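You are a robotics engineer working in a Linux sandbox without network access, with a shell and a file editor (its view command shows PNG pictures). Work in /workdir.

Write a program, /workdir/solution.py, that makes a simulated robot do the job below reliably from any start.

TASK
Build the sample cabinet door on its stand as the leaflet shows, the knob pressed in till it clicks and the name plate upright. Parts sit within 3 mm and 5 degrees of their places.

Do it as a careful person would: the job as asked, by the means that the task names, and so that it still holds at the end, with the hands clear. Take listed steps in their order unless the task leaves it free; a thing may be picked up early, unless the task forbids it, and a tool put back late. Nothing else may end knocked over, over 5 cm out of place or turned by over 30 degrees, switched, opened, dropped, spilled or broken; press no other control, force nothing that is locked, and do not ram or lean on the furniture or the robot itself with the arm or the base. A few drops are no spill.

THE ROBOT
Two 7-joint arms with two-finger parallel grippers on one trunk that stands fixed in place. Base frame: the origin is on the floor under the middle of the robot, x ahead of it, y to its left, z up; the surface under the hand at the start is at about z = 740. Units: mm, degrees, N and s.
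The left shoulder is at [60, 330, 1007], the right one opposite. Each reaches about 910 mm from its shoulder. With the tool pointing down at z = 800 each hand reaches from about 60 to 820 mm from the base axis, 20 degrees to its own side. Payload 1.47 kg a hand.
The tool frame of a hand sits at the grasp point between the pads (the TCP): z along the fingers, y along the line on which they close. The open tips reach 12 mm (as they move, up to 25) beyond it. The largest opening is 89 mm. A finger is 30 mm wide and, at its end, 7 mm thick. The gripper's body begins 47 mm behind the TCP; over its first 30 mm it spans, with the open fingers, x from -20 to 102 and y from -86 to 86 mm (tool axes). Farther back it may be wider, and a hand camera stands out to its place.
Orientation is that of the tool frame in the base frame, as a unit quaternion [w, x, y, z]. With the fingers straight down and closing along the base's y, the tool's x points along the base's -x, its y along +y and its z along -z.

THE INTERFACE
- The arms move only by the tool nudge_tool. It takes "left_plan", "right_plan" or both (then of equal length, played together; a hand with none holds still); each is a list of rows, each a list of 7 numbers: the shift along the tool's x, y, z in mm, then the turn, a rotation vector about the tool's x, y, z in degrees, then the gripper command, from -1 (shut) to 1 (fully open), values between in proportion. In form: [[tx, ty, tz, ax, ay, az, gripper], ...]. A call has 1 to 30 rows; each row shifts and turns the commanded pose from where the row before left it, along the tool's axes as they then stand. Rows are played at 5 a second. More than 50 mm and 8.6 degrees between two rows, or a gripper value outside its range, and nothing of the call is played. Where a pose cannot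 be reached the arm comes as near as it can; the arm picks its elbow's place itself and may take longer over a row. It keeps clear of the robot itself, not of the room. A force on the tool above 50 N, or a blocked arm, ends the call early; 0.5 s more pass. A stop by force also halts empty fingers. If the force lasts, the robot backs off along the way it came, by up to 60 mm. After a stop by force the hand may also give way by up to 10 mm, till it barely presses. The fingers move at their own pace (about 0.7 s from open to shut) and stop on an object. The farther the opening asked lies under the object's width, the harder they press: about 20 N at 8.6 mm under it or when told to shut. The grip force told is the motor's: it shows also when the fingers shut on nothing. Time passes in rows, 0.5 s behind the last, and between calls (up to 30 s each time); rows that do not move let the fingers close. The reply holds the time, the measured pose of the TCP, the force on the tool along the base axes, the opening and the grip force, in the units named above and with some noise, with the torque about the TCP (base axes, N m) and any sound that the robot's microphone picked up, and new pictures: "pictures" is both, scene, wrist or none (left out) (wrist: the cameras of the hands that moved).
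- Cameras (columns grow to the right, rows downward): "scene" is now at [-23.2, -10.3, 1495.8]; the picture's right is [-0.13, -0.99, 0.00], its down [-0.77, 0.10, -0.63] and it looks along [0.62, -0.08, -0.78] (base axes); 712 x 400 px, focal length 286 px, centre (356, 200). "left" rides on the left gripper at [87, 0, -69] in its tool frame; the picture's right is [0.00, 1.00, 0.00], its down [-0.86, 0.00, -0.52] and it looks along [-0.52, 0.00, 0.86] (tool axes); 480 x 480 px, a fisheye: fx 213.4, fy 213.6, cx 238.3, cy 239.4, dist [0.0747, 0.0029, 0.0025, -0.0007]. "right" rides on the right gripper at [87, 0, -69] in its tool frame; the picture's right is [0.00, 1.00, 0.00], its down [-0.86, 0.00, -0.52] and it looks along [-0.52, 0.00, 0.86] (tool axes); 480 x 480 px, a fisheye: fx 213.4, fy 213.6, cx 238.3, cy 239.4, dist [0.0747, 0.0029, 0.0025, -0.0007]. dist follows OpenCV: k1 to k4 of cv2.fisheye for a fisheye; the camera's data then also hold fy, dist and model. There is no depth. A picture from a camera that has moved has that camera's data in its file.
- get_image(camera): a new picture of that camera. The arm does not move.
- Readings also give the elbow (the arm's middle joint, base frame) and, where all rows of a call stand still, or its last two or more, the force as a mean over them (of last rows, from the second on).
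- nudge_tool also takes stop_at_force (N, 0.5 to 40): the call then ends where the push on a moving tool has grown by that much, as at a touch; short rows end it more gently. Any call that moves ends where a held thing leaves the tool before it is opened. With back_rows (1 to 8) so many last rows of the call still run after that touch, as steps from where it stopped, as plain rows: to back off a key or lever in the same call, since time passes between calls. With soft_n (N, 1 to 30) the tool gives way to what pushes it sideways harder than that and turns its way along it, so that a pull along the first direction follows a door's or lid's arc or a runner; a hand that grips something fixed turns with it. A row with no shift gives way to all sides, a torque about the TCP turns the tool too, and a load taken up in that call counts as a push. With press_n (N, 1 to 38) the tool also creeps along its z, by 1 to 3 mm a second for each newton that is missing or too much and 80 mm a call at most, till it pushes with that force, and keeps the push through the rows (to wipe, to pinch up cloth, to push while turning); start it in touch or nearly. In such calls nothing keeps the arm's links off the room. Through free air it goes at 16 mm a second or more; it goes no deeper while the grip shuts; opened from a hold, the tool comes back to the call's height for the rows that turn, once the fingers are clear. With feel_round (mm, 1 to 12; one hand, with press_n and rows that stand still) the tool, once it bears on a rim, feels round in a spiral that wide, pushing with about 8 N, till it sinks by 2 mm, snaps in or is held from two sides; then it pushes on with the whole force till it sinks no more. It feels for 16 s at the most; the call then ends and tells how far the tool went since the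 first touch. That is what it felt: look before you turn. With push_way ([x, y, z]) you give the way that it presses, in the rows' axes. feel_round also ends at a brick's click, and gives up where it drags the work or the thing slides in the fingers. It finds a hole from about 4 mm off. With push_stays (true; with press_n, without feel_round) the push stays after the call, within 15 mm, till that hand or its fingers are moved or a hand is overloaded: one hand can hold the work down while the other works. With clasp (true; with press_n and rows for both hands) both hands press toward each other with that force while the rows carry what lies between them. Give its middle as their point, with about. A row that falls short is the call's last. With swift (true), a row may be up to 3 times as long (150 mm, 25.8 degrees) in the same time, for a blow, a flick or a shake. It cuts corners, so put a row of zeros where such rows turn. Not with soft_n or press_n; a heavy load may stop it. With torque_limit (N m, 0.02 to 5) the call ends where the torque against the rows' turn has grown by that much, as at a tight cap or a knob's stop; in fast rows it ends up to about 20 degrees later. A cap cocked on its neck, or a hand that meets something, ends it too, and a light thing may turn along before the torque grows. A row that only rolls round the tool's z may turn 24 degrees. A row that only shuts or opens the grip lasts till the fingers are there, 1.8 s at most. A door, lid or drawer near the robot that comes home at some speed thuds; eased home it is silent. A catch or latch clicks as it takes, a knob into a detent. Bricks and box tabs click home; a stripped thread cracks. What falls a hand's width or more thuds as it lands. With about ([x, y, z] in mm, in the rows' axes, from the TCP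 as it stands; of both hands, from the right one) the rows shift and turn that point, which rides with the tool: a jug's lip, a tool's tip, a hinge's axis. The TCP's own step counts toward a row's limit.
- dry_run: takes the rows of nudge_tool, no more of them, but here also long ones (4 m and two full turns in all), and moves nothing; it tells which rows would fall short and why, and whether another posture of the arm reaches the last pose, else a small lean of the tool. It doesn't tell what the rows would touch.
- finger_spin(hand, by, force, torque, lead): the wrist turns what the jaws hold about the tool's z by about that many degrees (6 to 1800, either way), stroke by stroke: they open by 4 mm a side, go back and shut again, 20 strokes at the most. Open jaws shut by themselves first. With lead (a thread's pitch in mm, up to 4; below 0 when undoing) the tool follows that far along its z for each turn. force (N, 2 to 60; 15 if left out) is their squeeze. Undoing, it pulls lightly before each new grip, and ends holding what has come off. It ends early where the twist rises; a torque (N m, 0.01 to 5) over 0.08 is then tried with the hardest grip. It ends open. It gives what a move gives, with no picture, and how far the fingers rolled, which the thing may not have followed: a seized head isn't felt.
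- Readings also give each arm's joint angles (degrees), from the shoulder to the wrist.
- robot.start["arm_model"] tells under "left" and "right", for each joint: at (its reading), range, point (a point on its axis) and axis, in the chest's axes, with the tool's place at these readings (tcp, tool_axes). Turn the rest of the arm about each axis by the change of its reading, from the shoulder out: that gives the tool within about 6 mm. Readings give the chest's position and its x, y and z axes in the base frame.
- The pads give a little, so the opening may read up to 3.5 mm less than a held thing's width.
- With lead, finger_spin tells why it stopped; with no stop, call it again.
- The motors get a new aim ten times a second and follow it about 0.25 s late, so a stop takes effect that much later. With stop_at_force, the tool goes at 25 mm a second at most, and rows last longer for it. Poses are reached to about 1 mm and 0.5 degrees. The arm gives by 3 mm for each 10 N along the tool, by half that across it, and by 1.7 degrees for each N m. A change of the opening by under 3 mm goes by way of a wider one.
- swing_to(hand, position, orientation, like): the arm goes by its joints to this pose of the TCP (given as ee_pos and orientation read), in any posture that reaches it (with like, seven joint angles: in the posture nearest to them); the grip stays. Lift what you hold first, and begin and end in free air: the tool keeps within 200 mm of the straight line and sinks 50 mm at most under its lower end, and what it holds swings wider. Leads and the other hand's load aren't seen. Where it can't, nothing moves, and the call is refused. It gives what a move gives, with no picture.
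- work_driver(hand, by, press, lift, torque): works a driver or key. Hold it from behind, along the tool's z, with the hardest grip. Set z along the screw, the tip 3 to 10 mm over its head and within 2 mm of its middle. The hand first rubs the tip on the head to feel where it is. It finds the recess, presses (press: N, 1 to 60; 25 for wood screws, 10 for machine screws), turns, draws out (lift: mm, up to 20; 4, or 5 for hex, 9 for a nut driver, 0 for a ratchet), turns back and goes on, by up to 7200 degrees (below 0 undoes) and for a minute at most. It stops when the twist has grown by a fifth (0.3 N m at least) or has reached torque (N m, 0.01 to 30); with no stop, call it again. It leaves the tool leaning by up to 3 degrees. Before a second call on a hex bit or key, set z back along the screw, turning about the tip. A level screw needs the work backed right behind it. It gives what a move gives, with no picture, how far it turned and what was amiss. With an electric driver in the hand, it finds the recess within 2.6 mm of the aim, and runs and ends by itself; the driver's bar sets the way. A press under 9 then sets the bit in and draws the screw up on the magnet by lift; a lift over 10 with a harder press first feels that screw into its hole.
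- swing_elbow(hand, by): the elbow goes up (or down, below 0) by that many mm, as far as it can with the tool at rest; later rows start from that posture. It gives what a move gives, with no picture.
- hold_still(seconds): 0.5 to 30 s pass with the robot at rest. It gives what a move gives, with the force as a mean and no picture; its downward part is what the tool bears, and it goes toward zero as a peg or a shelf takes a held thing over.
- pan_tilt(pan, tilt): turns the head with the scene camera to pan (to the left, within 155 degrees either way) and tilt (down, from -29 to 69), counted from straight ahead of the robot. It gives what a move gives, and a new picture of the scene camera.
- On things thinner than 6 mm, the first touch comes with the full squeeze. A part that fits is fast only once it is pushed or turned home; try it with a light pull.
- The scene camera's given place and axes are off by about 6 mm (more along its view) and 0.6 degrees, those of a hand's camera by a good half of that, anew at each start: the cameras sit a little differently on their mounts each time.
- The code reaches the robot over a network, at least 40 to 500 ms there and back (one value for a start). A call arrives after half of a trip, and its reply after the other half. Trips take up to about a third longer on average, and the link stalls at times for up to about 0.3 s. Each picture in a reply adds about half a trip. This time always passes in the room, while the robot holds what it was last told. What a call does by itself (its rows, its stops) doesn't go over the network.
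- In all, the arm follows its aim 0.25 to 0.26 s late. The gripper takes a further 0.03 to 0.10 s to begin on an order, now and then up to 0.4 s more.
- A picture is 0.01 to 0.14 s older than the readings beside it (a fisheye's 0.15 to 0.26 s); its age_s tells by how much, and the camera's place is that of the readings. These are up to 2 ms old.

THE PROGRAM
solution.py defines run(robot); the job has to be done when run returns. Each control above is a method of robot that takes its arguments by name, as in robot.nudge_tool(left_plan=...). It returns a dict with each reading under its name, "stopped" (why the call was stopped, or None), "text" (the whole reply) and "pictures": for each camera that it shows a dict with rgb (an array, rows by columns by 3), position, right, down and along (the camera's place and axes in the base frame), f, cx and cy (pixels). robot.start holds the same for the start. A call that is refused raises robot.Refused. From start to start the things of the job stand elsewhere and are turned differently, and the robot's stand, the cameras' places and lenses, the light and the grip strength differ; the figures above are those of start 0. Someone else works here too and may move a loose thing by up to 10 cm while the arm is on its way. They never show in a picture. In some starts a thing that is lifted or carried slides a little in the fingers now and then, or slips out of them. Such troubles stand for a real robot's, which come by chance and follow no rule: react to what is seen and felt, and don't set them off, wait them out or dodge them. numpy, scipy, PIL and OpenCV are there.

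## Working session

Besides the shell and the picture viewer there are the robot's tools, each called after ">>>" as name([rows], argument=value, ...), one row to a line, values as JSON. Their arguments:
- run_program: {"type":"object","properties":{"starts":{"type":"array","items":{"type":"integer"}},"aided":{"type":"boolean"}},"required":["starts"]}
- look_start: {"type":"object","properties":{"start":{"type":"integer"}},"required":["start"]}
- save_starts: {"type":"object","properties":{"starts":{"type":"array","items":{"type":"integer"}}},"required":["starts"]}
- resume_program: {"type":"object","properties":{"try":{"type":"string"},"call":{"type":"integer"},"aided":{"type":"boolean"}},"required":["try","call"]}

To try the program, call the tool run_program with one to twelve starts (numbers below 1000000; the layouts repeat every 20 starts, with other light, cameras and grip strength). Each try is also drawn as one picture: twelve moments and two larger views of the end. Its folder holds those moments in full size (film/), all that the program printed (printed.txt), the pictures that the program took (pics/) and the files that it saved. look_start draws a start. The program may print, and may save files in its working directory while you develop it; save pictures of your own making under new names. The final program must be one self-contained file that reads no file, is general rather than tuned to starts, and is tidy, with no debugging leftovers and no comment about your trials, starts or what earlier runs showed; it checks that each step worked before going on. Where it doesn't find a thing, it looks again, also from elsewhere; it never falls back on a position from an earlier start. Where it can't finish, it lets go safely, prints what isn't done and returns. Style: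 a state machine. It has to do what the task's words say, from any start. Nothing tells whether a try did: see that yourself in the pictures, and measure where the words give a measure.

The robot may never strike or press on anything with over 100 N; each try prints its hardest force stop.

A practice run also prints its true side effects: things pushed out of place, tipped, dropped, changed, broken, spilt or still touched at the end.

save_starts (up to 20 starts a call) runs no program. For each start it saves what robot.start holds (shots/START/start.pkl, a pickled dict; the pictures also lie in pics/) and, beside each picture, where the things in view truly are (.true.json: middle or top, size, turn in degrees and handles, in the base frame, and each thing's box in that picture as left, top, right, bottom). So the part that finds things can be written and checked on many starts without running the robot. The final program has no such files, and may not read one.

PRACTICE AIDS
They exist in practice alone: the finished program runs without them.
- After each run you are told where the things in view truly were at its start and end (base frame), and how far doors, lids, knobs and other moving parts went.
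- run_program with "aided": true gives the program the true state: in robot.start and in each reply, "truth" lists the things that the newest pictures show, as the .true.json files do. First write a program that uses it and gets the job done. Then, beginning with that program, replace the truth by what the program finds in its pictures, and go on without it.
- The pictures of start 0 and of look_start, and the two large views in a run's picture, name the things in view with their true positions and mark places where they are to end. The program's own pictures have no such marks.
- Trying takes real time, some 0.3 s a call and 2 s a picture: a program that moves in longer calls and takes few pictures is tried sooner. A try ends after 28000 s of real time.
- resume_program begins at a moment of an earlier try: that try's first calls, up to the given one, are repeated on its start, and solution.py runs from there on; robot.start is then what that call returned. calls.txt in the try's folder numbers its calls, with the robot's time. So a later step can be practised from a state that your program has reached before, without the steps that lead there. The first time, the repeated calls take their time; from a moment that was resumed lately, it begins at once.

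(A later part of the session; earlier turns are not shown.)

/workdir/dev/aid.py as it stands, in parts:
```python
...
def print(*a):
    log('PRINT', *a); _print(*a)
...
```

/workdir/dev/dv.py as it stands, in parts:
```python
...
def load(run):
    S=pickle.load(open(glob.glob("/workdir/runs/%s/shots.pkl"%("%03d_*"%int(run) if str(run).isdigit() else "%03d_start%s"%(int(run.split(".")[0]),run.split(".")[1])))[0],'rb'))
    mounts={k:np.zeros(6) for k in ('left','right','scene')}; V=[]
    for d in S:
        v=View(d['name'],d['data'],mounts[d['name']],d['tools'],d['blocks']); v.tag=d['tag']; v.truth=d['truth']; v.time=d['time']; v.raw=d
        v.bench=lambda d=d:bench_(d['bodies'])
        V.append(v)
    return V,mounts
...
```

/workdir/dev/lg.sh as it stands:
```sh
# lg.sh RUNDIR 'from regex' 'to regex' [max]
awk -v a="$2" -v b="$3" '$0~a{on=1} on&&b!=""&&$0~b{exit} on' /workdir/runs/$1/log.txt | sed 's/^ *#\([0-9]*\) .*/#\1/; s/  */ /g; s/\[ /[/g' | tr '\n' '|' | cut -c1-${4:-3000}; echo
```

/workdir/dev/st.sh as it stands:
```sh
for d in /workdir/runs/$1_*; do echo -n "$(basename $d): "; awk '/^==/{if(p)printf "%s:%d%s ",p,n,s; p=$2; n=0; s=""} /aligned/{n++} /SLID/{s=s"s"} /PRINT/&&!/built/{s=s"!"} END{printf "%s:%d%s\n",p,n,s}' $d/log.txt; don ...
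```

```bash
cd /workdir/dev; sh st.sh 024; cat > t15.py <<'E'
from dv import *
for run in sys.argv[1:]:
    V,m=load(run); out=[]
    for k,v in enumerate(V):
        t={x['name']:x for x in v.truth}
        if 'square knob' in t and t['square knob']['centre'][2]>900 and 'drilled stile' in t:
            a=t['square knob']; o='%s y%d t%d / y%d'%('H' if v.bench()['knob'].hand else 'F',a['yaw'],a['tilt'],t['drilled stile']['yaw'])
            if o not in out: out.append(o)
    print(run,'; '.join(out[-6:]))
E
python3 t15.py 24.34 24.32 24.35 24.21 23.20 23.26 20.5 20.23; sh lg.sh 024_start34 '== upper' '== crown' 1200;  sh lg.sh 024_start32 '== name' '' 2500 | sed 's/aligned/a/g; s/entered/e/g'; sh lg.sh 024_start21 '#0' '== plain' 1000
```

```text
024_start21: plain:3 drilled:3 lower:1 panel:1 upper:1 crown:1 knob:3 name:4
024_start32: plain:7s drilled:3 lower:1 panel:1 upper:1 crown:1 knob:0 knob:1s name:121!!!!!!
024_start34: plain:2 drilled:3 lower:1 panel:1 upper:0!! upper:1 crown:0! crown:1 knob:1 name:1s
024_start35: plain:3s drilled:1 lower:1 panel:1 upper:1 crown:0! crown:1s knob:1 name:3s
24.34 H y124 t90 / y-82; H y128 t90 / y-82; H y134 t90 / y-82; H y138 t90 / y-82; H y139 t90 / y-82; F y136 t90 / y-83
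24.32 H y-49 t90 / y97; F y-74 t90 / y97; F y-75 t90 / y97; F y-77 t90 / y97; F y-78 t90 / y97; F y-79 t90 / y97
24.35 H y-6 t90 / y175; F y-6 t90 / y174
24.21 H y160 t90 / y-98; H y166 t90 / y-98; H y167 t90 / y-98; H y163 t90 / y-98; H y162 t90 / y-98; F y64 t90 / y-98
23.20 H y-87 t88 / y-87; H y-87 t88 / y-88; F y-87 t91 / y-87; F y-87 t90 / y-87
23.26 H y-94 t90 / y-94; H y-94 t89 / y-94; F y-94 t90 / y-94
20.5 H y-80 t90 / y100; F y-80 t90 / y100
20.23 H y-16 t89 / y-99; H y-18 t89 / y-99; H y-21 t89 / y-99; F y-105 t90 / y-99; F y-111 t90 / y-99
== upper rail left 19 4.32 lean [15. 15.] 0.0 38 fence 2 t 583.7|#66| seen 0.42 0.18 0.89 81.43|#67| seen 0.37 0.13 0.89 81.82| grip 18.8 28.1|#68|#69| held [0.4 0.1 0. ] [0.1 0.4 -0.1] 0.89 64.26 64.26 | ! swing_to 619.4 {'stopped': 'stopped (left hand): the held thing left the tool; the commanded pose is now the measured one', 'stopped (left hand)': 'the held thing left the tool; the commanded pose is now the measured one'}|PRINT upper rail: the left hand lost its load| ! swing_to 620.5 {'stopped': 'stopped (left hand): the held thing left the tool; the commanded pose is now the measured one', 'stopped (left hand)': 'the held thing left the tool; the commanded pose is now the measured one'}|PRINT upper rail: the left arm was stopped on its way|#70|#71|#72|#73|#74|#75|survey [-4.2 -0.6 -8.7 -0.1 -0. -0.3] [-0.6 1.1 0.7 -0.1 0.4 -0. ] [1. -3.1 4.6 -0.2 0.3 -0.1]|#76|#77|== upper rail left 19 5.23 lean [15. 15.] 0.0 38 fence 2 t 693.4|#78| seen 1.02 0.11 0.85 81.81|#79| seen 0.37 0.06 0.88 83.47| grip 19.0 28.2|#80|#81| held [0.4 0.2 -0. ] [0.1 0.1 -0. ] 0.84 61.54 61.54 |#82|#83| held [0.1 0.1 -0. ] [0.1 -0.1 -0.1] 0.82 74.06 74.06 | door [0.3 -0.4] -0.28 0.73 185.16|#84|#85| held 

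== name plate right 70 6.74 lean [15. 15.] 0.0 22 fence 2 t 1066.4|#114| seen 1.1 0.43 0.91 200.84|#115| seen 0.82 0.51 0.79 174.81| grip 69.8 28.2|#116|#117| held [0.1 0.7 0. ] [-0.3 0.2 -0.3] 0.92 91.86 91.86 |#118|#119| held [0.5 -0.8 0.5] [0.2 0.1 0.4] 0.69 65.25 65.25 | door [0.1 -0.2] 0.1 0.85 205.08|#120|#121| held [0.6 -0.7 0.2] [0.6 0.2 0.4] 0.7 66.09 66.09 | door [-0.1 -0. ] 0.12 0.66 199.96|#122| side [1.1 0.3 -2.5 0.2 -0.1 0.1] 0.62 302.23|#123|#124| held [0.8 -0.8 0.1] [0.6 0.2 0.4] 0.66 80.01 80.01 | a [-0.1 0. 25.4] [0.2, -0.9, 0.3]| e [-0.5 0.1 21.5] [-1.0, 0.8, -0.9]| a [0.2 -0. 24.9] [0.2, -0.2, -1.0]| e [0.1 -0.2 21.8] [-0.5, 0.8, -0.8]|#125| side [0.2 0.9 -3.4 0.5 0.2 -0.1] 0.56 289.33|#126|#127| held [0.9 -0.8 0.3] [0.2 -0.2 0.6] 0.66 79.51 79.51 | a [0.3 0.6 24.9] [0.4, 0.6, -0.6]| e [-0.2 0.5 21.4] [0.1, -0.6, -0.5]| a [0.3 -0.5 24.8] [-0.5, 0.0, -0.4]| e [0.7 -0.7 21.9] [0.0, -0.1, 0.1]| a [-1.6 0.2 24.7] [-0.4, -0.2, -0.6]| e [-1.1 0.9 20.7] [-1.3, -0.4, -0.1]| a [0.7 0.4 24.8] [0.7, -0.1, 0.5]| e [0.3 -0.2 21.5] [0.1, 0.4, 0.7]| a [-0.9 -0.8 24.9] [-1.3, 0.4, -0.2]| e [-1. -1.1 22.1] [-0.5, -0.2, 0.4]| a [-0.4 1.3 25.5] [-0.3, -0.4, -0.4]| e [-0.3 1. 20.9] [-0.1, -0.2, -0.1]|#128| side [0.8 0.7 -3. 0.4 0.1 -0.1] 0.56 290.36|#129|#130| held [0.8 -0.7 0.3] [0.2 -0.2 0.4] 0.67 80.22 80.22 | a [1. -0.5 24.7] [1.7, 0.3, -0.2]| e [1.3 -0.4 21.9] [-0.5, -0.5, 0.1]| a [-1.4 -1.1 25. ] [0.1, 0.1, 0.0]| e [-1. -0.1 21.9] [0.2, 0.5, 0.2]| a [0.7 1.1 24.8] [-0.5, -0.2, -0.8]| e [0.1 0.9 21.4] [0.3, -1.2, 0.0]| a [0.3 -2. 24.7] [0.0, -1.7, 0.3]| e [0.5 -2.4 21.9] [-0.1, 0.2, 1.0]| a [-1.8 1. 25.5] [-0.2, -0.1, -0.4]| e [-1.1 1.2 20.8] [-0.1, 0.1, 0.3]| a [3. 0.5 24.6] [0.3, 0.3, -0.3]| e [2.1 0. 21.9] [0.2, -0.5, 0.1]|#131| side [0.3 0.2 -3. 0.3 0.2 -0. ] 0.54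 290.53|#132|#133| held [0.8 -0.7 0.4] [0.1 -0.2 0.4] 0.65 77.74 77.74 | a [-0.9 -1.2 25. ] [-0.5, -0.1, -1.2]| e [-0.9 -1.6 21.7] [0.1, -0.4, -0.1]| a [-0. 2.1 25.4] [0.2, 0.9, -0.5]| e [-0.4 1.3 19.9] [0.8, -0.6, -0.9]| a [1.5 -1.3 25.5] [-0.7, 0.2, -0.5]| e [1.2 -1.6 21.8] [1.0, 1.2, 0.8]| a [-2. -0.5 25. ] [-1.1, -0.3, -0.7]| e [-1.9 -1. 21.9] [-0.1, 0.2, 0.1]| a [1.6 1.1 25.7] [-1.0, -0.2, 0.5]| e [1.6 0.7 22. ] [0.2, 0.2, -0.1]| a [-0.1 -2.2 24.4] [-0.4

#0|#1|#2|#3|#4|#5|#6|PRINT lower rail: the stand or a holder is not to be seen|#7|#8|#9|#10|#11|#12|#13|#14|#15|#16|#17|#18|survey [3.1 -1.1 -5. 0. 0. 0. ] [3.4 2.3 5.8 -0.3 -0.3 -0.1] [-2.8 0.7 1.5 0.6 0.4 -0.4]|foresee lower rail 9.99|foresee upper rail 4.39|foresee crown 5.74|#19|#20|foresee knob 8.9|
```

```bash
cd /workdir; ls; ls dev; wc -l dev/*.py
```

```text
__pycache__
dev
pics
runs
shots
solution.py
start0
tab.py
v.png
v2.png
a.txt
aid.py
b.txt
base.py
cmp.py
dv.py
e1.py
e2.py
e3.py
e4.py
e5.py
e6.py
e7.py
find.py
geo.py
head.py
job.py
kin.py
kv.py
kw.py
lay.py
lg.sh
mk.sh
old
plan.py
rig.py
rig0.py
sh.py
shapes.py
slip.py
st.sh
t1.py
t10.py
t11.py
t12.py
t13.py
t14.py
t15.py
t2.py
t3.py
t4.py
t5.py
t6.py
t7.py
t8.py
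t9.py
truth.py
view.py
vision.py
x1.py
x2.py
x3.py
x4.py
x4b.py
    39 dev/aid.py
    43 dev/base.py
     7 dev/cmp.py
    47 dev/dv.py
    20 dev/e1.py
    26 dev/e2.py
    39 dev/e3.py
    37 dev/e4.py
    33 dev/e5.py
    13 dev/e6.py
     5 dev/e7.py
   262 dev/find.py
   154 dev/geo.py
    16 dev/head.py
   498 dev/job.py
   106 dev/kin.py
    12 dev/kv.py
    11 dev/kw.py
    15 dev/lay.py
   219 dev/plan.py
   115 dev/rig.py
   104 dev/rig0.py
     8 dev/sh.py
   167 dev/shapes.py
    14 dev/slip.py
     7 dev/t1.py
     9 dev/t10.py
     9 dev/t11.py
     9 dev/t12.py
    20 dev/t13.py
    11 dev/t14.py
     9 dev/t15.py
    33 dev/t2.py
    15 dev/t3.py
    10 dev/t4.py
    25 dev/t5.py
    10 dev/t6.py
    19 dev/t7.py
    14 dev/t8.py
    14 dev/t9.py
    21 dev/truth.py
    30 dev/view.py
   166 dev/vision.py
     3 dev/x1.py
    12 dev/x2.py
    16 dev/x3.py
    12 dev/x4.py
     6 dev/x4b.py
  2490 total
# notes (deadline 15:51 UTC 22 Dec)
Leaflet: 1 stand, 2 stiles (plain left, drilled right seen from front=slot side, grooves inward, hole near top), 3 lower rail groove up,
4 panel, 5 upper rail groove down, 6 crown, 7 knob from front (square peg), 8 name plate in slot in front.
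Stand yaw truth -90 => slot toward robot; starts 5,7,9,12,19 reversed, 15 sideways. knob tilt 0 (on peg), 180 (start 12), 73 lying (11,14,19).
get_image reply has no readings. All 20 layouts were shown by save_starts (so no "new" layouts remain).
```

```bash
cd /workdir/dev; cat job.py
```

```text
# ---------------------------------------------------------------- the job

SIDE = {'left': 1, 'right': -1}
OTHER = {'left': 'right', 'right': 'left'}
TRIES = 9  # troubles with one part before the job is given up
AWKWARD = 16.0  # the cost of a plan above which it is worth laying the part down another way


class Builder:
    """The state machine. Each state is a method that returns the next state."""

    def __init__(self, robot):
        self.rig, self.bench = Rig(robot), Bench()
        self.planner = Planner(self.rig.chains, self.bench)
        self.stand, self.todo = self.bench['stand'], list(STEPS)
        self.early = [step for step in STEPS if step.part not in PACKED]  # loose parts that may need moving first
        self.spots = []  # free places on the table
        self.doubts = {'knob'}  # parts that need a close look
        self.lost = None  # a body that is no longer where the bench has it
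        self.barred = []  # grasps that have failed
        self.hand, self.grasp, self.pick, self.delivery = HANDS[0], None, None, None
        self.seat = None  # where the held part is going, in the stand's frame
        self.anchor = None  # how it was last known to lie in the hand
        self.parted = None  # where it left the hand
        self.retreat = None  # the tool's way out of what it is in
        self.troubles, self.surveys, self.surveyed = 0, 0, False

    def run(self):
        state = self.survey
        while state:
            try:
                state = state()
            except Trouble as trouble:
                print(f'{self.step.part if self.todo else "end"}: {trouble}')
                self.troubles += 1
                state = self.recover if self.troubles < 2 * TRIES else None
        print('Not done: ' + ', '.join(step.part for step in self.todo) if self.todo else 'The door is built.')

    @property
    def step(self):
        return (self.early or self.todo)[0]

    @property
    def part(self):
        return self.bench[self.step.part]

    @property
    def way(self):
        return self.stand.T[:3, :3] @ self.step.way

    def goals(self):
        step = self.step
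        return [Goal(self.stand.T @ step.seat @ turn, self.way, step.travel, step.slide, 0) for turn in self.part.shape.turns]

    def home(self, short=0.0):
        """The tool's pose when the part is so far short of its seat."""
        return shifted(self.stand.T @ self.seat @ inv(self.part.T), -short * self.way)

    def short(self):
        """How far the part is short of its seat."""
        return (self.home()[:3, 3] - self.rig.tool(self.hand)[:3, 3]) @ self.way

    # ---- moving and looking

    def around(self, hand):
        """All that a hand has to keep clear of: the bench, the other arm and its load."""
        other = OTHER[hand]
        loads = [b.solids({other: self.rig.tool(other)}) for b in self.bench.values() if b.hand == other]
        return np.vstack([self.planner.obstacles(), grown(self.rig.arm(other), 10), *loads])

    def travel(self, hand, stretch):
        """Takes a hand along a free route to the start of a stretch. False if there is none."""
        rig, chain = self.rig, self.rig.chains[hand]
        load = next((b for b in self.bench.values() if b.hand == hand), None)
        path = self.planner.route(hand, rig.joints(hand), stretch.q, hand_boxes(rig.opening(hand)), load, self.around(hand))
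        if path is None:
            return False
        if hand == self.hand:
            self.retreat = None
        stops = [q for a, b in zip(path, path[1:]) for q in np.linspace(a, b, int((np.abs(a - b) / STRIDE).max()) + 2)[1:]]
        for q, T in zip(stops, [*chain.forward(stops)[0][:-1], stretch.T]):
            rig.swing(hand, T, q)
        return True

    def go(self, hand, T):
        """Takes a hand to T if that is free and in reach."""
        obstacles = self.around(hand)
        free = clearance(solids(T, hand_boxes(self.rig.opening(hand))), obstacles)[0] > 25
        stretch = free and self.planner.stretch(hand, [T], obstacles, self.rig.joints(hand))
        return bool(stretch) and self.travel(hand, stretch)

    def park(self, hand):
        T = downward((230, 430 * SIDE[hand], 1100), 60 * SIDE[hand])
        if gap(self.rig.tool(hand), T)[0] > 20 and not self.go(hand, T):
            raise Trouble(f'the {hand} hand finds no way to its rest')

    def overview(self):
        """Pictures of the whole bench from the head and from above; each time from other places."""
        rig, shift = self.rig, ((0, 0), (40, -130), (40, 130))[self.surveys % 3]
        rig.call('pan_tilt', pan=shift[1] / 10 - 6, tilt=54)
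        views = [rig.view('scene', rig.now['pictures']['scene'])]
        for hand in (h for h in HANDS if h not in rig.loads):
            rig.grip(hand, WIDEST)
            for x, y, yaw, lean in ((400, 220, 0, 0), (500, 20, 90, -10), (480, 200, 190, -10)):
                if self.go(hand, downward((x + shift[0], SIDE[hand] * y + shift[1] - 70, 1050), SIDE[hand] * yaw, lean)):
                    views.append(rig.look(hand))
            self.park(hand)
        return views

    def close_ups(self, point, count, hands=None):
        """Pictures of a point from the nearer hand, turned differently for each and as near as there is room."""
        views = []
        for hand in hands or sorted(HANDS, key=lambda h: -SIDE[h] * point[1]):
            if not views:
                self.park(OTHER[hand])
                self.rig.grip(hand, WIDEST)
            for yaw in () if views else (10, 100, 190, 280):
                for height in (110, 150, 200, 280):
                    T = downward(point + height * Z, SIDE[hand] * yaw)
                    if len(views) < count and self.go(hand, shifted(T, -30 * T[:3, 0])):
                        views.append(self.rig.look(hand))
                        break
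        return views

    def fence(self):
        """Keeps the hands off whatever may stand to the left and right of the kit."""
        ys = np.concatenate([apply(b.T, b.shape.corners)[:, 1] for b in self.bench.known(self.bench['leaflet']) if not b.hand])
        self.planner.unknown = [box(200, 1100, *span, TABLE, TABLE + 105) for span in ((ys.max() + 60, 1200), (-1200, ys.min() - 60))]

    def side_view(self):
        """A picture of the held part and its joint from the other hand, as a list; empty if there is no room for it."""
        rig, other, tool = self.rig, OTHER[self.hand], self.rig.tool(self.hand)
        P, middle = apply(tool @ self.part.T, self.part.shape.points), apply(tool, self.part.middle)
        blocks, options = np.vstack([self.planner.obstacles(), rig.arm(self.hand)]), []
        for yaw, lean, distance in product(range(0, 360, 20), (0, 20, 40), (190, 240, 300)):
            T = downward(middle, yaw, lean) @ pose(-CAMERA - distance * CAMERA_AXIS)
            eye = apply(T, CAMERA)
            options.append((unhidden(eye, P, blocks).mean() * (0.2 + abs(unit(middle - eye) @ tool[:3, 1])) / distance, T))
        options.sort(key=lambda option: -option[0])
        rig.grip(other, WIDEST)
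        if not any(self.go(other, T) for worth, T in options if worth > 0.15 * options[0][0]):
            return []
        view = rig.look(other)
        self.park(other)
        self.bench.place_camera(view, self.stand)
        return [view]

    def sight(self, thorough=False):
        """Looks how the part lies in the hand, from that hand, the head and, if thorough, the side. Returns the hand's picture."""
        side = self.side_view() if thorough else []
        views = [self.rig.look(self.hand), self.rig.look('scene'), *side]
        if self.bench.in_hand(self.part, self.anchor, views, self.grasp.width):
            self.anchor = self.part.T
        return views[0]

    # ---- states: finding

    def survey(self):
        """Looks over the bench for all that is not known."""
        bench, mounts, first = self.bench, list(self.rig.mounts.values()), not self.spots
        for hand in HANDS:
            self.park(hand)
        if self.lost:
            bench.put(self.lost, None)
        self.lost, self.surveyed, self.planner.unknown = None, False, [UNSEEN]
        views = self.overview()
        self.surveys += 1
        for name in ('stand', 'stile holder', 'panel holder', 'leaflet'):
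            if bench[name].T is None and bench.find(bench[name], views) and first:
                bench.calibrate(views, mounts)
        if any(bench[name].T is None for name in ('stand', 'stile holder', 'panel holder')):
            raise Trouble('the stand or a holder is not to be seen')
        self.fence()
        if first:
            for hand in HANDS:
                views += self.close_ups((self.stand.middle + vec(300, -70, 800)) / 2, 3, [hand])
            bench.calibrate(views, mounts)
            self.spots = bare_spots(views)
        for name, body in bench.items():
            if body.T is None and name != 'leaflet' and bench.find(body, views, self.surveys > 1):
                self.spots += [body.middle[:2]] if first else []
                self.doubts |= set() if first else {name}
        if first:
            bench.calibrate(views, mounts)
        self.fence()
        self.surveyed = True
        log('survey', *[k for k, b in bench.items() if b.T is None], *mounts)
        return self.choose

    def choose(self):
        """Turns to the next part; of the two rails it takes the one that lies the right way up."""
        if self.todo and self.part.base is self.stand:
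            self.todo.pop(0)
            self.troubles, self.barred = 0, []
        if not self.todo or self.troubles >= TRIES:
            return self.give_up
        bench, (lower, upper) = self.bench, (self.bench['lower rail'], self.bench['upper rail'])
        if all(b.T is not None and not b.base and not b.hand for b in (lower, upper)) and lower.T[2, 2] < upper.T[2, 2] - 0.5:
            bench['lower rail'], bench['upper rail'] = upper, lower
        if self.part.T is None:
            raise Trouble('the part is not to be seen')
        if self.part.hand:
            return self.reroute
        if self.step.part in self.doubts and not self.part.base:
            return self.examine
        return self.foresee if self.early else self.prepare

    def examine(self):
        """Looks closely how a loose part lies."""
        views = self.close_ups(self.part.middle, 2)
        self.doubts.discard(self.step.part)
        if views and not self.bench.find(self.part, views, True):
            self.lost = self.part
            raise Trouble('the part is not where it seemed to be')
        return self.choose

    def seek(self):
        """Looks for a part that has left the hand: in the seat or holder below that place, else all over the bench."""
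        bench, step = self.bench, self.step
        seats = [(self.stand, step.seat)] if step.part != 'knob' or self.rig.clicked() else []
        if step.part in PACKED:
            seats.append((bench[PACKED[step.part][0]], pose(PACKED[step.part][1])))
        for base, seat in seats if self.parted is not None else ():
            point = apply(base.T @ seat, self.part.shape.middle)
            if norm((point - self.parted)[:2]) < 40 and bench.sits(self.part, base, seat, self.close_ups(point, 2)):
                return self.choose
        return self.survey

    # ---- states: fetching

    def foresee(self):
        """Tries a loose part's step on the model. If the door would be in the way by then, the part is moved now."""
        done = [(self.bench[step.part], self.bench[step.part].T, step.seat) for step in STEPS[:STEPS.index(self.step)]]
        for body, _, seat in done:
            body.T = self.stand.T @ seat
        plan = self.planner.direct(self.part, self.goals(), patience=20)
        for body, T, _ in done:
            body.T = T
        log('foresee', self.step.part, plan and plan.cost)
        return self.go_on if plan and plan.cost < AWKWARD else self.prepare

    def go_on(self):
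        """Leaves the loose part where it is till its turn comes."""
        self.early.pop(0)
        self.troubles, self.barred = 0, []
        return self.choose

    def prepare(self):
        """Plans the grasp; if no one grasp serves well, the part is first laid down another way."""
        planner, part, fences = self.planner, self.part, self.planner.unknown
        for planner.unknown in (fences, []):
            plan = None if self.early else planner.direct(part, self.goals(), self.barred)
            if not plan or plan.cost > AWKWARD:
                detour = planner.by_table(part, self.goals(), self.spots, self.barred)
                plan = detour if detour and (not plan or detour.cost < plan.cost) else plan
            if plan:
                _, self.grasp, self.pick, self.delivery = plan
                self.hand = self.grasp.hand
                log('==', self.step.part, self.hand, self.grasp.width, plan.cost, 'lean', np.degrees(np.arccos(-0.99999 * vec((part.T @ self.grasp.G)[2, 2], (self.delivery.goal.T @ self.grasp.G)[2, 2]))), self.delivery.short, self.delivery.goal.travel, 'fence', len(planner.unknown), 't', self.rig.now['time'])
                return self.reach
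            if self.early:
                return self.go_on
        self.fence()
        self.doubts.add(self.step.part)
        raise Trouble('no grasp serves')

    def check_part(self, within):
        """Looks at the part, which has to be within so many mm and degrees of where it was."""
        part, before = self.part, self.part.T
        view = self.rig.look(self.hand)
        if not self.bench.follow(part, [view]):
            log('  unseen', self.bench.last.support, self.bench.last.seen)
            raise Trouble('the part is not where it was')
        if part.base:
            fit([(part, [view], moves(part.T, (1, 1, 0), (0.5, 0.5, 1)))], self.bench.known(), (4, 2))
        log('  seen', *gap(before @ self.grasp.G, part.T @ self.grasp.G), self.bench.last.support, self.bench.last.seen)
        if max(gap(before @ self.grasp.G, part.T @ self.grasp.G)) > within:
            raise Trouble('the part has been moved')

    def reach(self):
        """Brings the open hand before the part."""
        self.park(OTHER[self.hand])
        self.rig.grip(self.hand, self.pick.opening)
        if not self.travel(self.hand, self.pick.stretch):
            self.barred.append(self.grasp)
            raise Trouble('no free route to the part')
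        self.retreat = self.rig.aims[self.hand]
        self.check_part(6)
        return self.take

    def take(self):
        """Goes round the part with the fingers, and shuts them once it is seen between them."""
        rig, hand, part, grasp = self.rig, self.hand, self.part, self.grasp
        T = part.T @ grasp.G
        self.retreat = shifted(T, -BACK_OFF * T[:3, 2])
        rig.line(hand, self.retreat)
        if not rig.line(hand, T, 5, stop_at_force=5):
            self.barred.append(grasp)
            raise Trouble('the fingers met something')
        self.check_part(4)
        rig.settle(hand, part.T @ grasp.G, 0.9)
        offset = (inv(rig.tool(hand)) @ part.T - inv(grasp.G))[:3, 3]
        rig.grip(hand, 0)
        log('  grip', rig.opening(hand), rig.now[hand + '_gripper_force'])
        if abs(rig.opening(hand) - grasp.width + 1) > 3:
            self.barred.append(grasp)
            raise Trouble('the fingers did not shut on the part')
        part.T, part.hand, part.base = shifted(inv(grasp.G), offset * (1, 0, 1)), hand, None
        rig.loads[hand], rig.sounds, self.anchor = grasp.width, '', part.T
        return self.lift

    def lift(self):
        """Draws the part up, clear of its holder and its neighbours."""
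        rig, hand = self.rig, self.hand
        self.retreat = shifted(rig.aims[hand], LIFT * Z)
        if not rig.line(hand, self.retreat, 5, stop_at_force=15):
            raise Trouble('the part does not come up')
        self.sight()
        return self.carry

    def reroute(self):
        """Plans anew for the part as it is held: to its seat, or else down onto the table."""
        part, near = self.part, self.rig.joints(self.hand)
        self.grasp = self.grasp._replace(G=inv(part.T))
        seats = [] if self.early or self.troubles >= TRIES or self.stand.T is None else self.goals()
        for goals in (seats, sum(self.planner.lay_goals(part, self.spots), [])):
            found = [d for d in (self.planner.place(part, self.grasp, near, goal) for goal in goals) if d]
            if found:
                self.delivery = min(found, key=lambda d: d.cost)
                return self.carry
        raise Trouble('no place in reach for the part')

    def carry(self):
        """Takes the part to its joint, or to its place on the table."""
        self.park(OTHER[self.hand])
        if not self.travel(self.hand, self.delivery.stretch):
            raise Trouble('no free route with the part')
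        self.retreat = self.rig.aims[self.hand]
        return self.align if self.delivery.goal.travel else self.lay

    def lay(self):
        """Lowers the part onto the table and lets go."""
        rig, hand, part, goal = self.rig, self.hand, self.part, self.delivery.goal
        self.sight()
        rig.line(hand, shifted(goal.T @ inv(part.T), 15 * Z))
        rig.shift(hand, (self.delivery.short - 16) * Z, 1.5, stop_at_force=3)
        self.let_go(goal.T, BACK_OFF)
        self.doubts.add(self.step.part)
        self.troubles, self.barred = self.troubles + 1, []
        return self.go_on if self.early else self.choose

    def let_go(self, T, distance):
        """Opens the hand on the part, which stays at T, and draws back."""
        rig, hand = self.rig, self.hand
        self.part.T, self.part.hand = T, None
        self.retreat = shifted(rig.aims[hand], -distance * rig.aims[hand][:3, 2])
        rig.grip(hand, slack(self.grasp.width))
        rig.line(hand, self.retreat, 10)

    # ---- states: joining

    def check_door(self, views):
        """Brings the stand's place up to date; it has to be about where it was."""
        before = self.stand.T
        if not self.bench.follow(self.stand, views):
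            log('  door unseen', self.bench.last.support, self.bench.last.seen)
            self.lost = self.stand
            raise Trouble('the stand is not where it was')
        log('  door', (inv(before) @ self.stand.T)[:2, 3], yaw_of(inv(before) @ self.stand.T), self.bench.last.support, self.bench.last.seen)
        if max(gap(before, self.stand.T)) > 6:
            raise Trouble('the stand has been moved')

    def align(self):
        """Looks at the part and its joint; a wide part that hides the joint is first held aside."""
        rig, hand = self.rig, self.hand
        self.seat = inv(self.stand.T) @ self.delivery.goal.T
        views = [self.sight()]
        if self.part.shape is CROWN:
            across = self.stand.T[:3, 1]
            rig.shift(hand, -100 * across * np.sign(across @ self.stand.middle))
            views.append(rig.look(hand))
            rig.line(hand, self.retreat)
        self.check_door(views)
        self.retreat = self.home(self.step.travel + HOVER)
        rig.line(hand, self.retreat)
        if not rig.line(hand, self.home(self.step.travel + 6), 5, stop_at_force=4):
            raise Trouble('the part met something before its joint')
        self.check_door([self.sight()] + views[1:])
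        self.sight(True)
        return self.click if self.part.shape is KNOB else self.enter

    def probes(self):
        """Sets the part just before its joint, each time farther out on a spiral, with a new look now and then."""
        rig, hand, step = self.rig, self.hand, self.step
        pitch = (0.55, 0.8, 0.45, 1.1)[self.troubles % 4]
        for k in range(20):
            if k:
                rig.shift(hand, -self.way * (step.travel + 3 - self.short()))
            if k % 6 == 2:
                self.sight(True)
            aside = rot(step.way, 137.5 * k + 50 * self.troubles) @ X * pitch * np.sqrt(max(0, k - 1))
            rig.settle(hand, shifted(self.home(step.travel + 3), self.stand.T[:3, :3] @ aside))
            rel(self, 'aligned')
            yield
        raise Trouble('the part does not go in')

    def enter(self):
        """Feels for the joint with light touches."""
        travel = self.step.travel
        for _ in self.probes():
            self.rig.shift(self.hand, self.way * (3 + min(10, travel)), 1.5, stop_at_force=3)
            rel(self, 'entered')
            if self.short() < travel - min(5, travel / 2):
                return self.insert

    def insert(self):
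        """Slides the part down its joint and presses it home."""
        rig, hand, end = self.rig, self.hand, self.delivery.short
        while self.short() > end + 1:
            before = self.short()
            rig.shift(hand, self.way * min(80, before - end), 4, stop_at_force=6)
            rel(self, 'on')
            if self.short() > before - 2:
                break
        if not end:
            rig.press(hand, self.way, 12)
            rel(self, 'pressed')
            rig.shift(hand, -3.5 * self.way)
        if self.short() > end + 3:
            raise Trouble('the part sticks in its joint')
        return self.release

    def click(self):
        """Pushes the knob in till it is heard to click, and brings the door back upright."""
        rig, hand = self.rig, self.hand
        for _ in self.probes():
            for force in (2.5, 4, 6):
                rig.shift(hand, self.way * (self.short() + 11), 0.8, stop_at_force=force)
                rig.call('hold_still', seconds=0.5)
                rel(self, 'pushed')
                if rig.clicked():
                    rig.shift(hand, self.way * self.short(), 2)
                    return self.release
                if self.short() > 1.8:
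                    break

    def release(self):
        """Lets go of the part in its joint."""
        depth = self.step.travel - self.delivery.short
        self.let_go(self.stand.T @ self.seat, BACK_OFF + max(0, depth - 60))
        return self.verify

    def verify(self):
        """Looks whether the part sits where it should."""
        part = self.part
        if not self.bench.sits(part, self.stand, self.seat, [self.rig.look(self.hand)]):
            self.parted, part.T = part.middle, None
            raise Trouble('the part is not seen in its seat')
        return self.choose

    # ---- states: trouble and the end

    def recover(self):
        """Takes the hand out of whatever it is in, and goes on from what is known. An empty hand opens first."""
        rig, hand, near = self.rig, self.hand, self.retreat is not None
        if self.todo and self.part.hand and hand not in rig.loads:
            self.parted = apply(rig.tool(hand), self.part.middle)
            self.part.hand, self.part.T = None, None
        if near:
            if hand not in rig.loads:
                rig.grip(hand, self.pick.opening)
            rig.line(hand, self.retreat, 5, stop_at_force=20)
            self.retreat = None
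        if not self.todo or self.troubles >= TRIES:
            return self.give_up
        if self.lost or not self.surveyed:
            return self.survey
        if self.part.T is None:
            return self.seek
        if not self.part.hand:
            views = self.close_ups(self.part.middle, 2)
            if not views or not self.bench.follow(self.part, views):
                self.lost = self.part
                return self.survey
        return self.choose

    def give_up(self):
        """Puts down what a hand still holds, and takes both hands out of the way."""
        if self.todo and self.part.hand:
            return self.reroute
        if self.early and self.surveyed:
            return self.go_on
        for hand in HANDS:
            self.park(hand)


def run(robot):
    Builder(robot).run()
```

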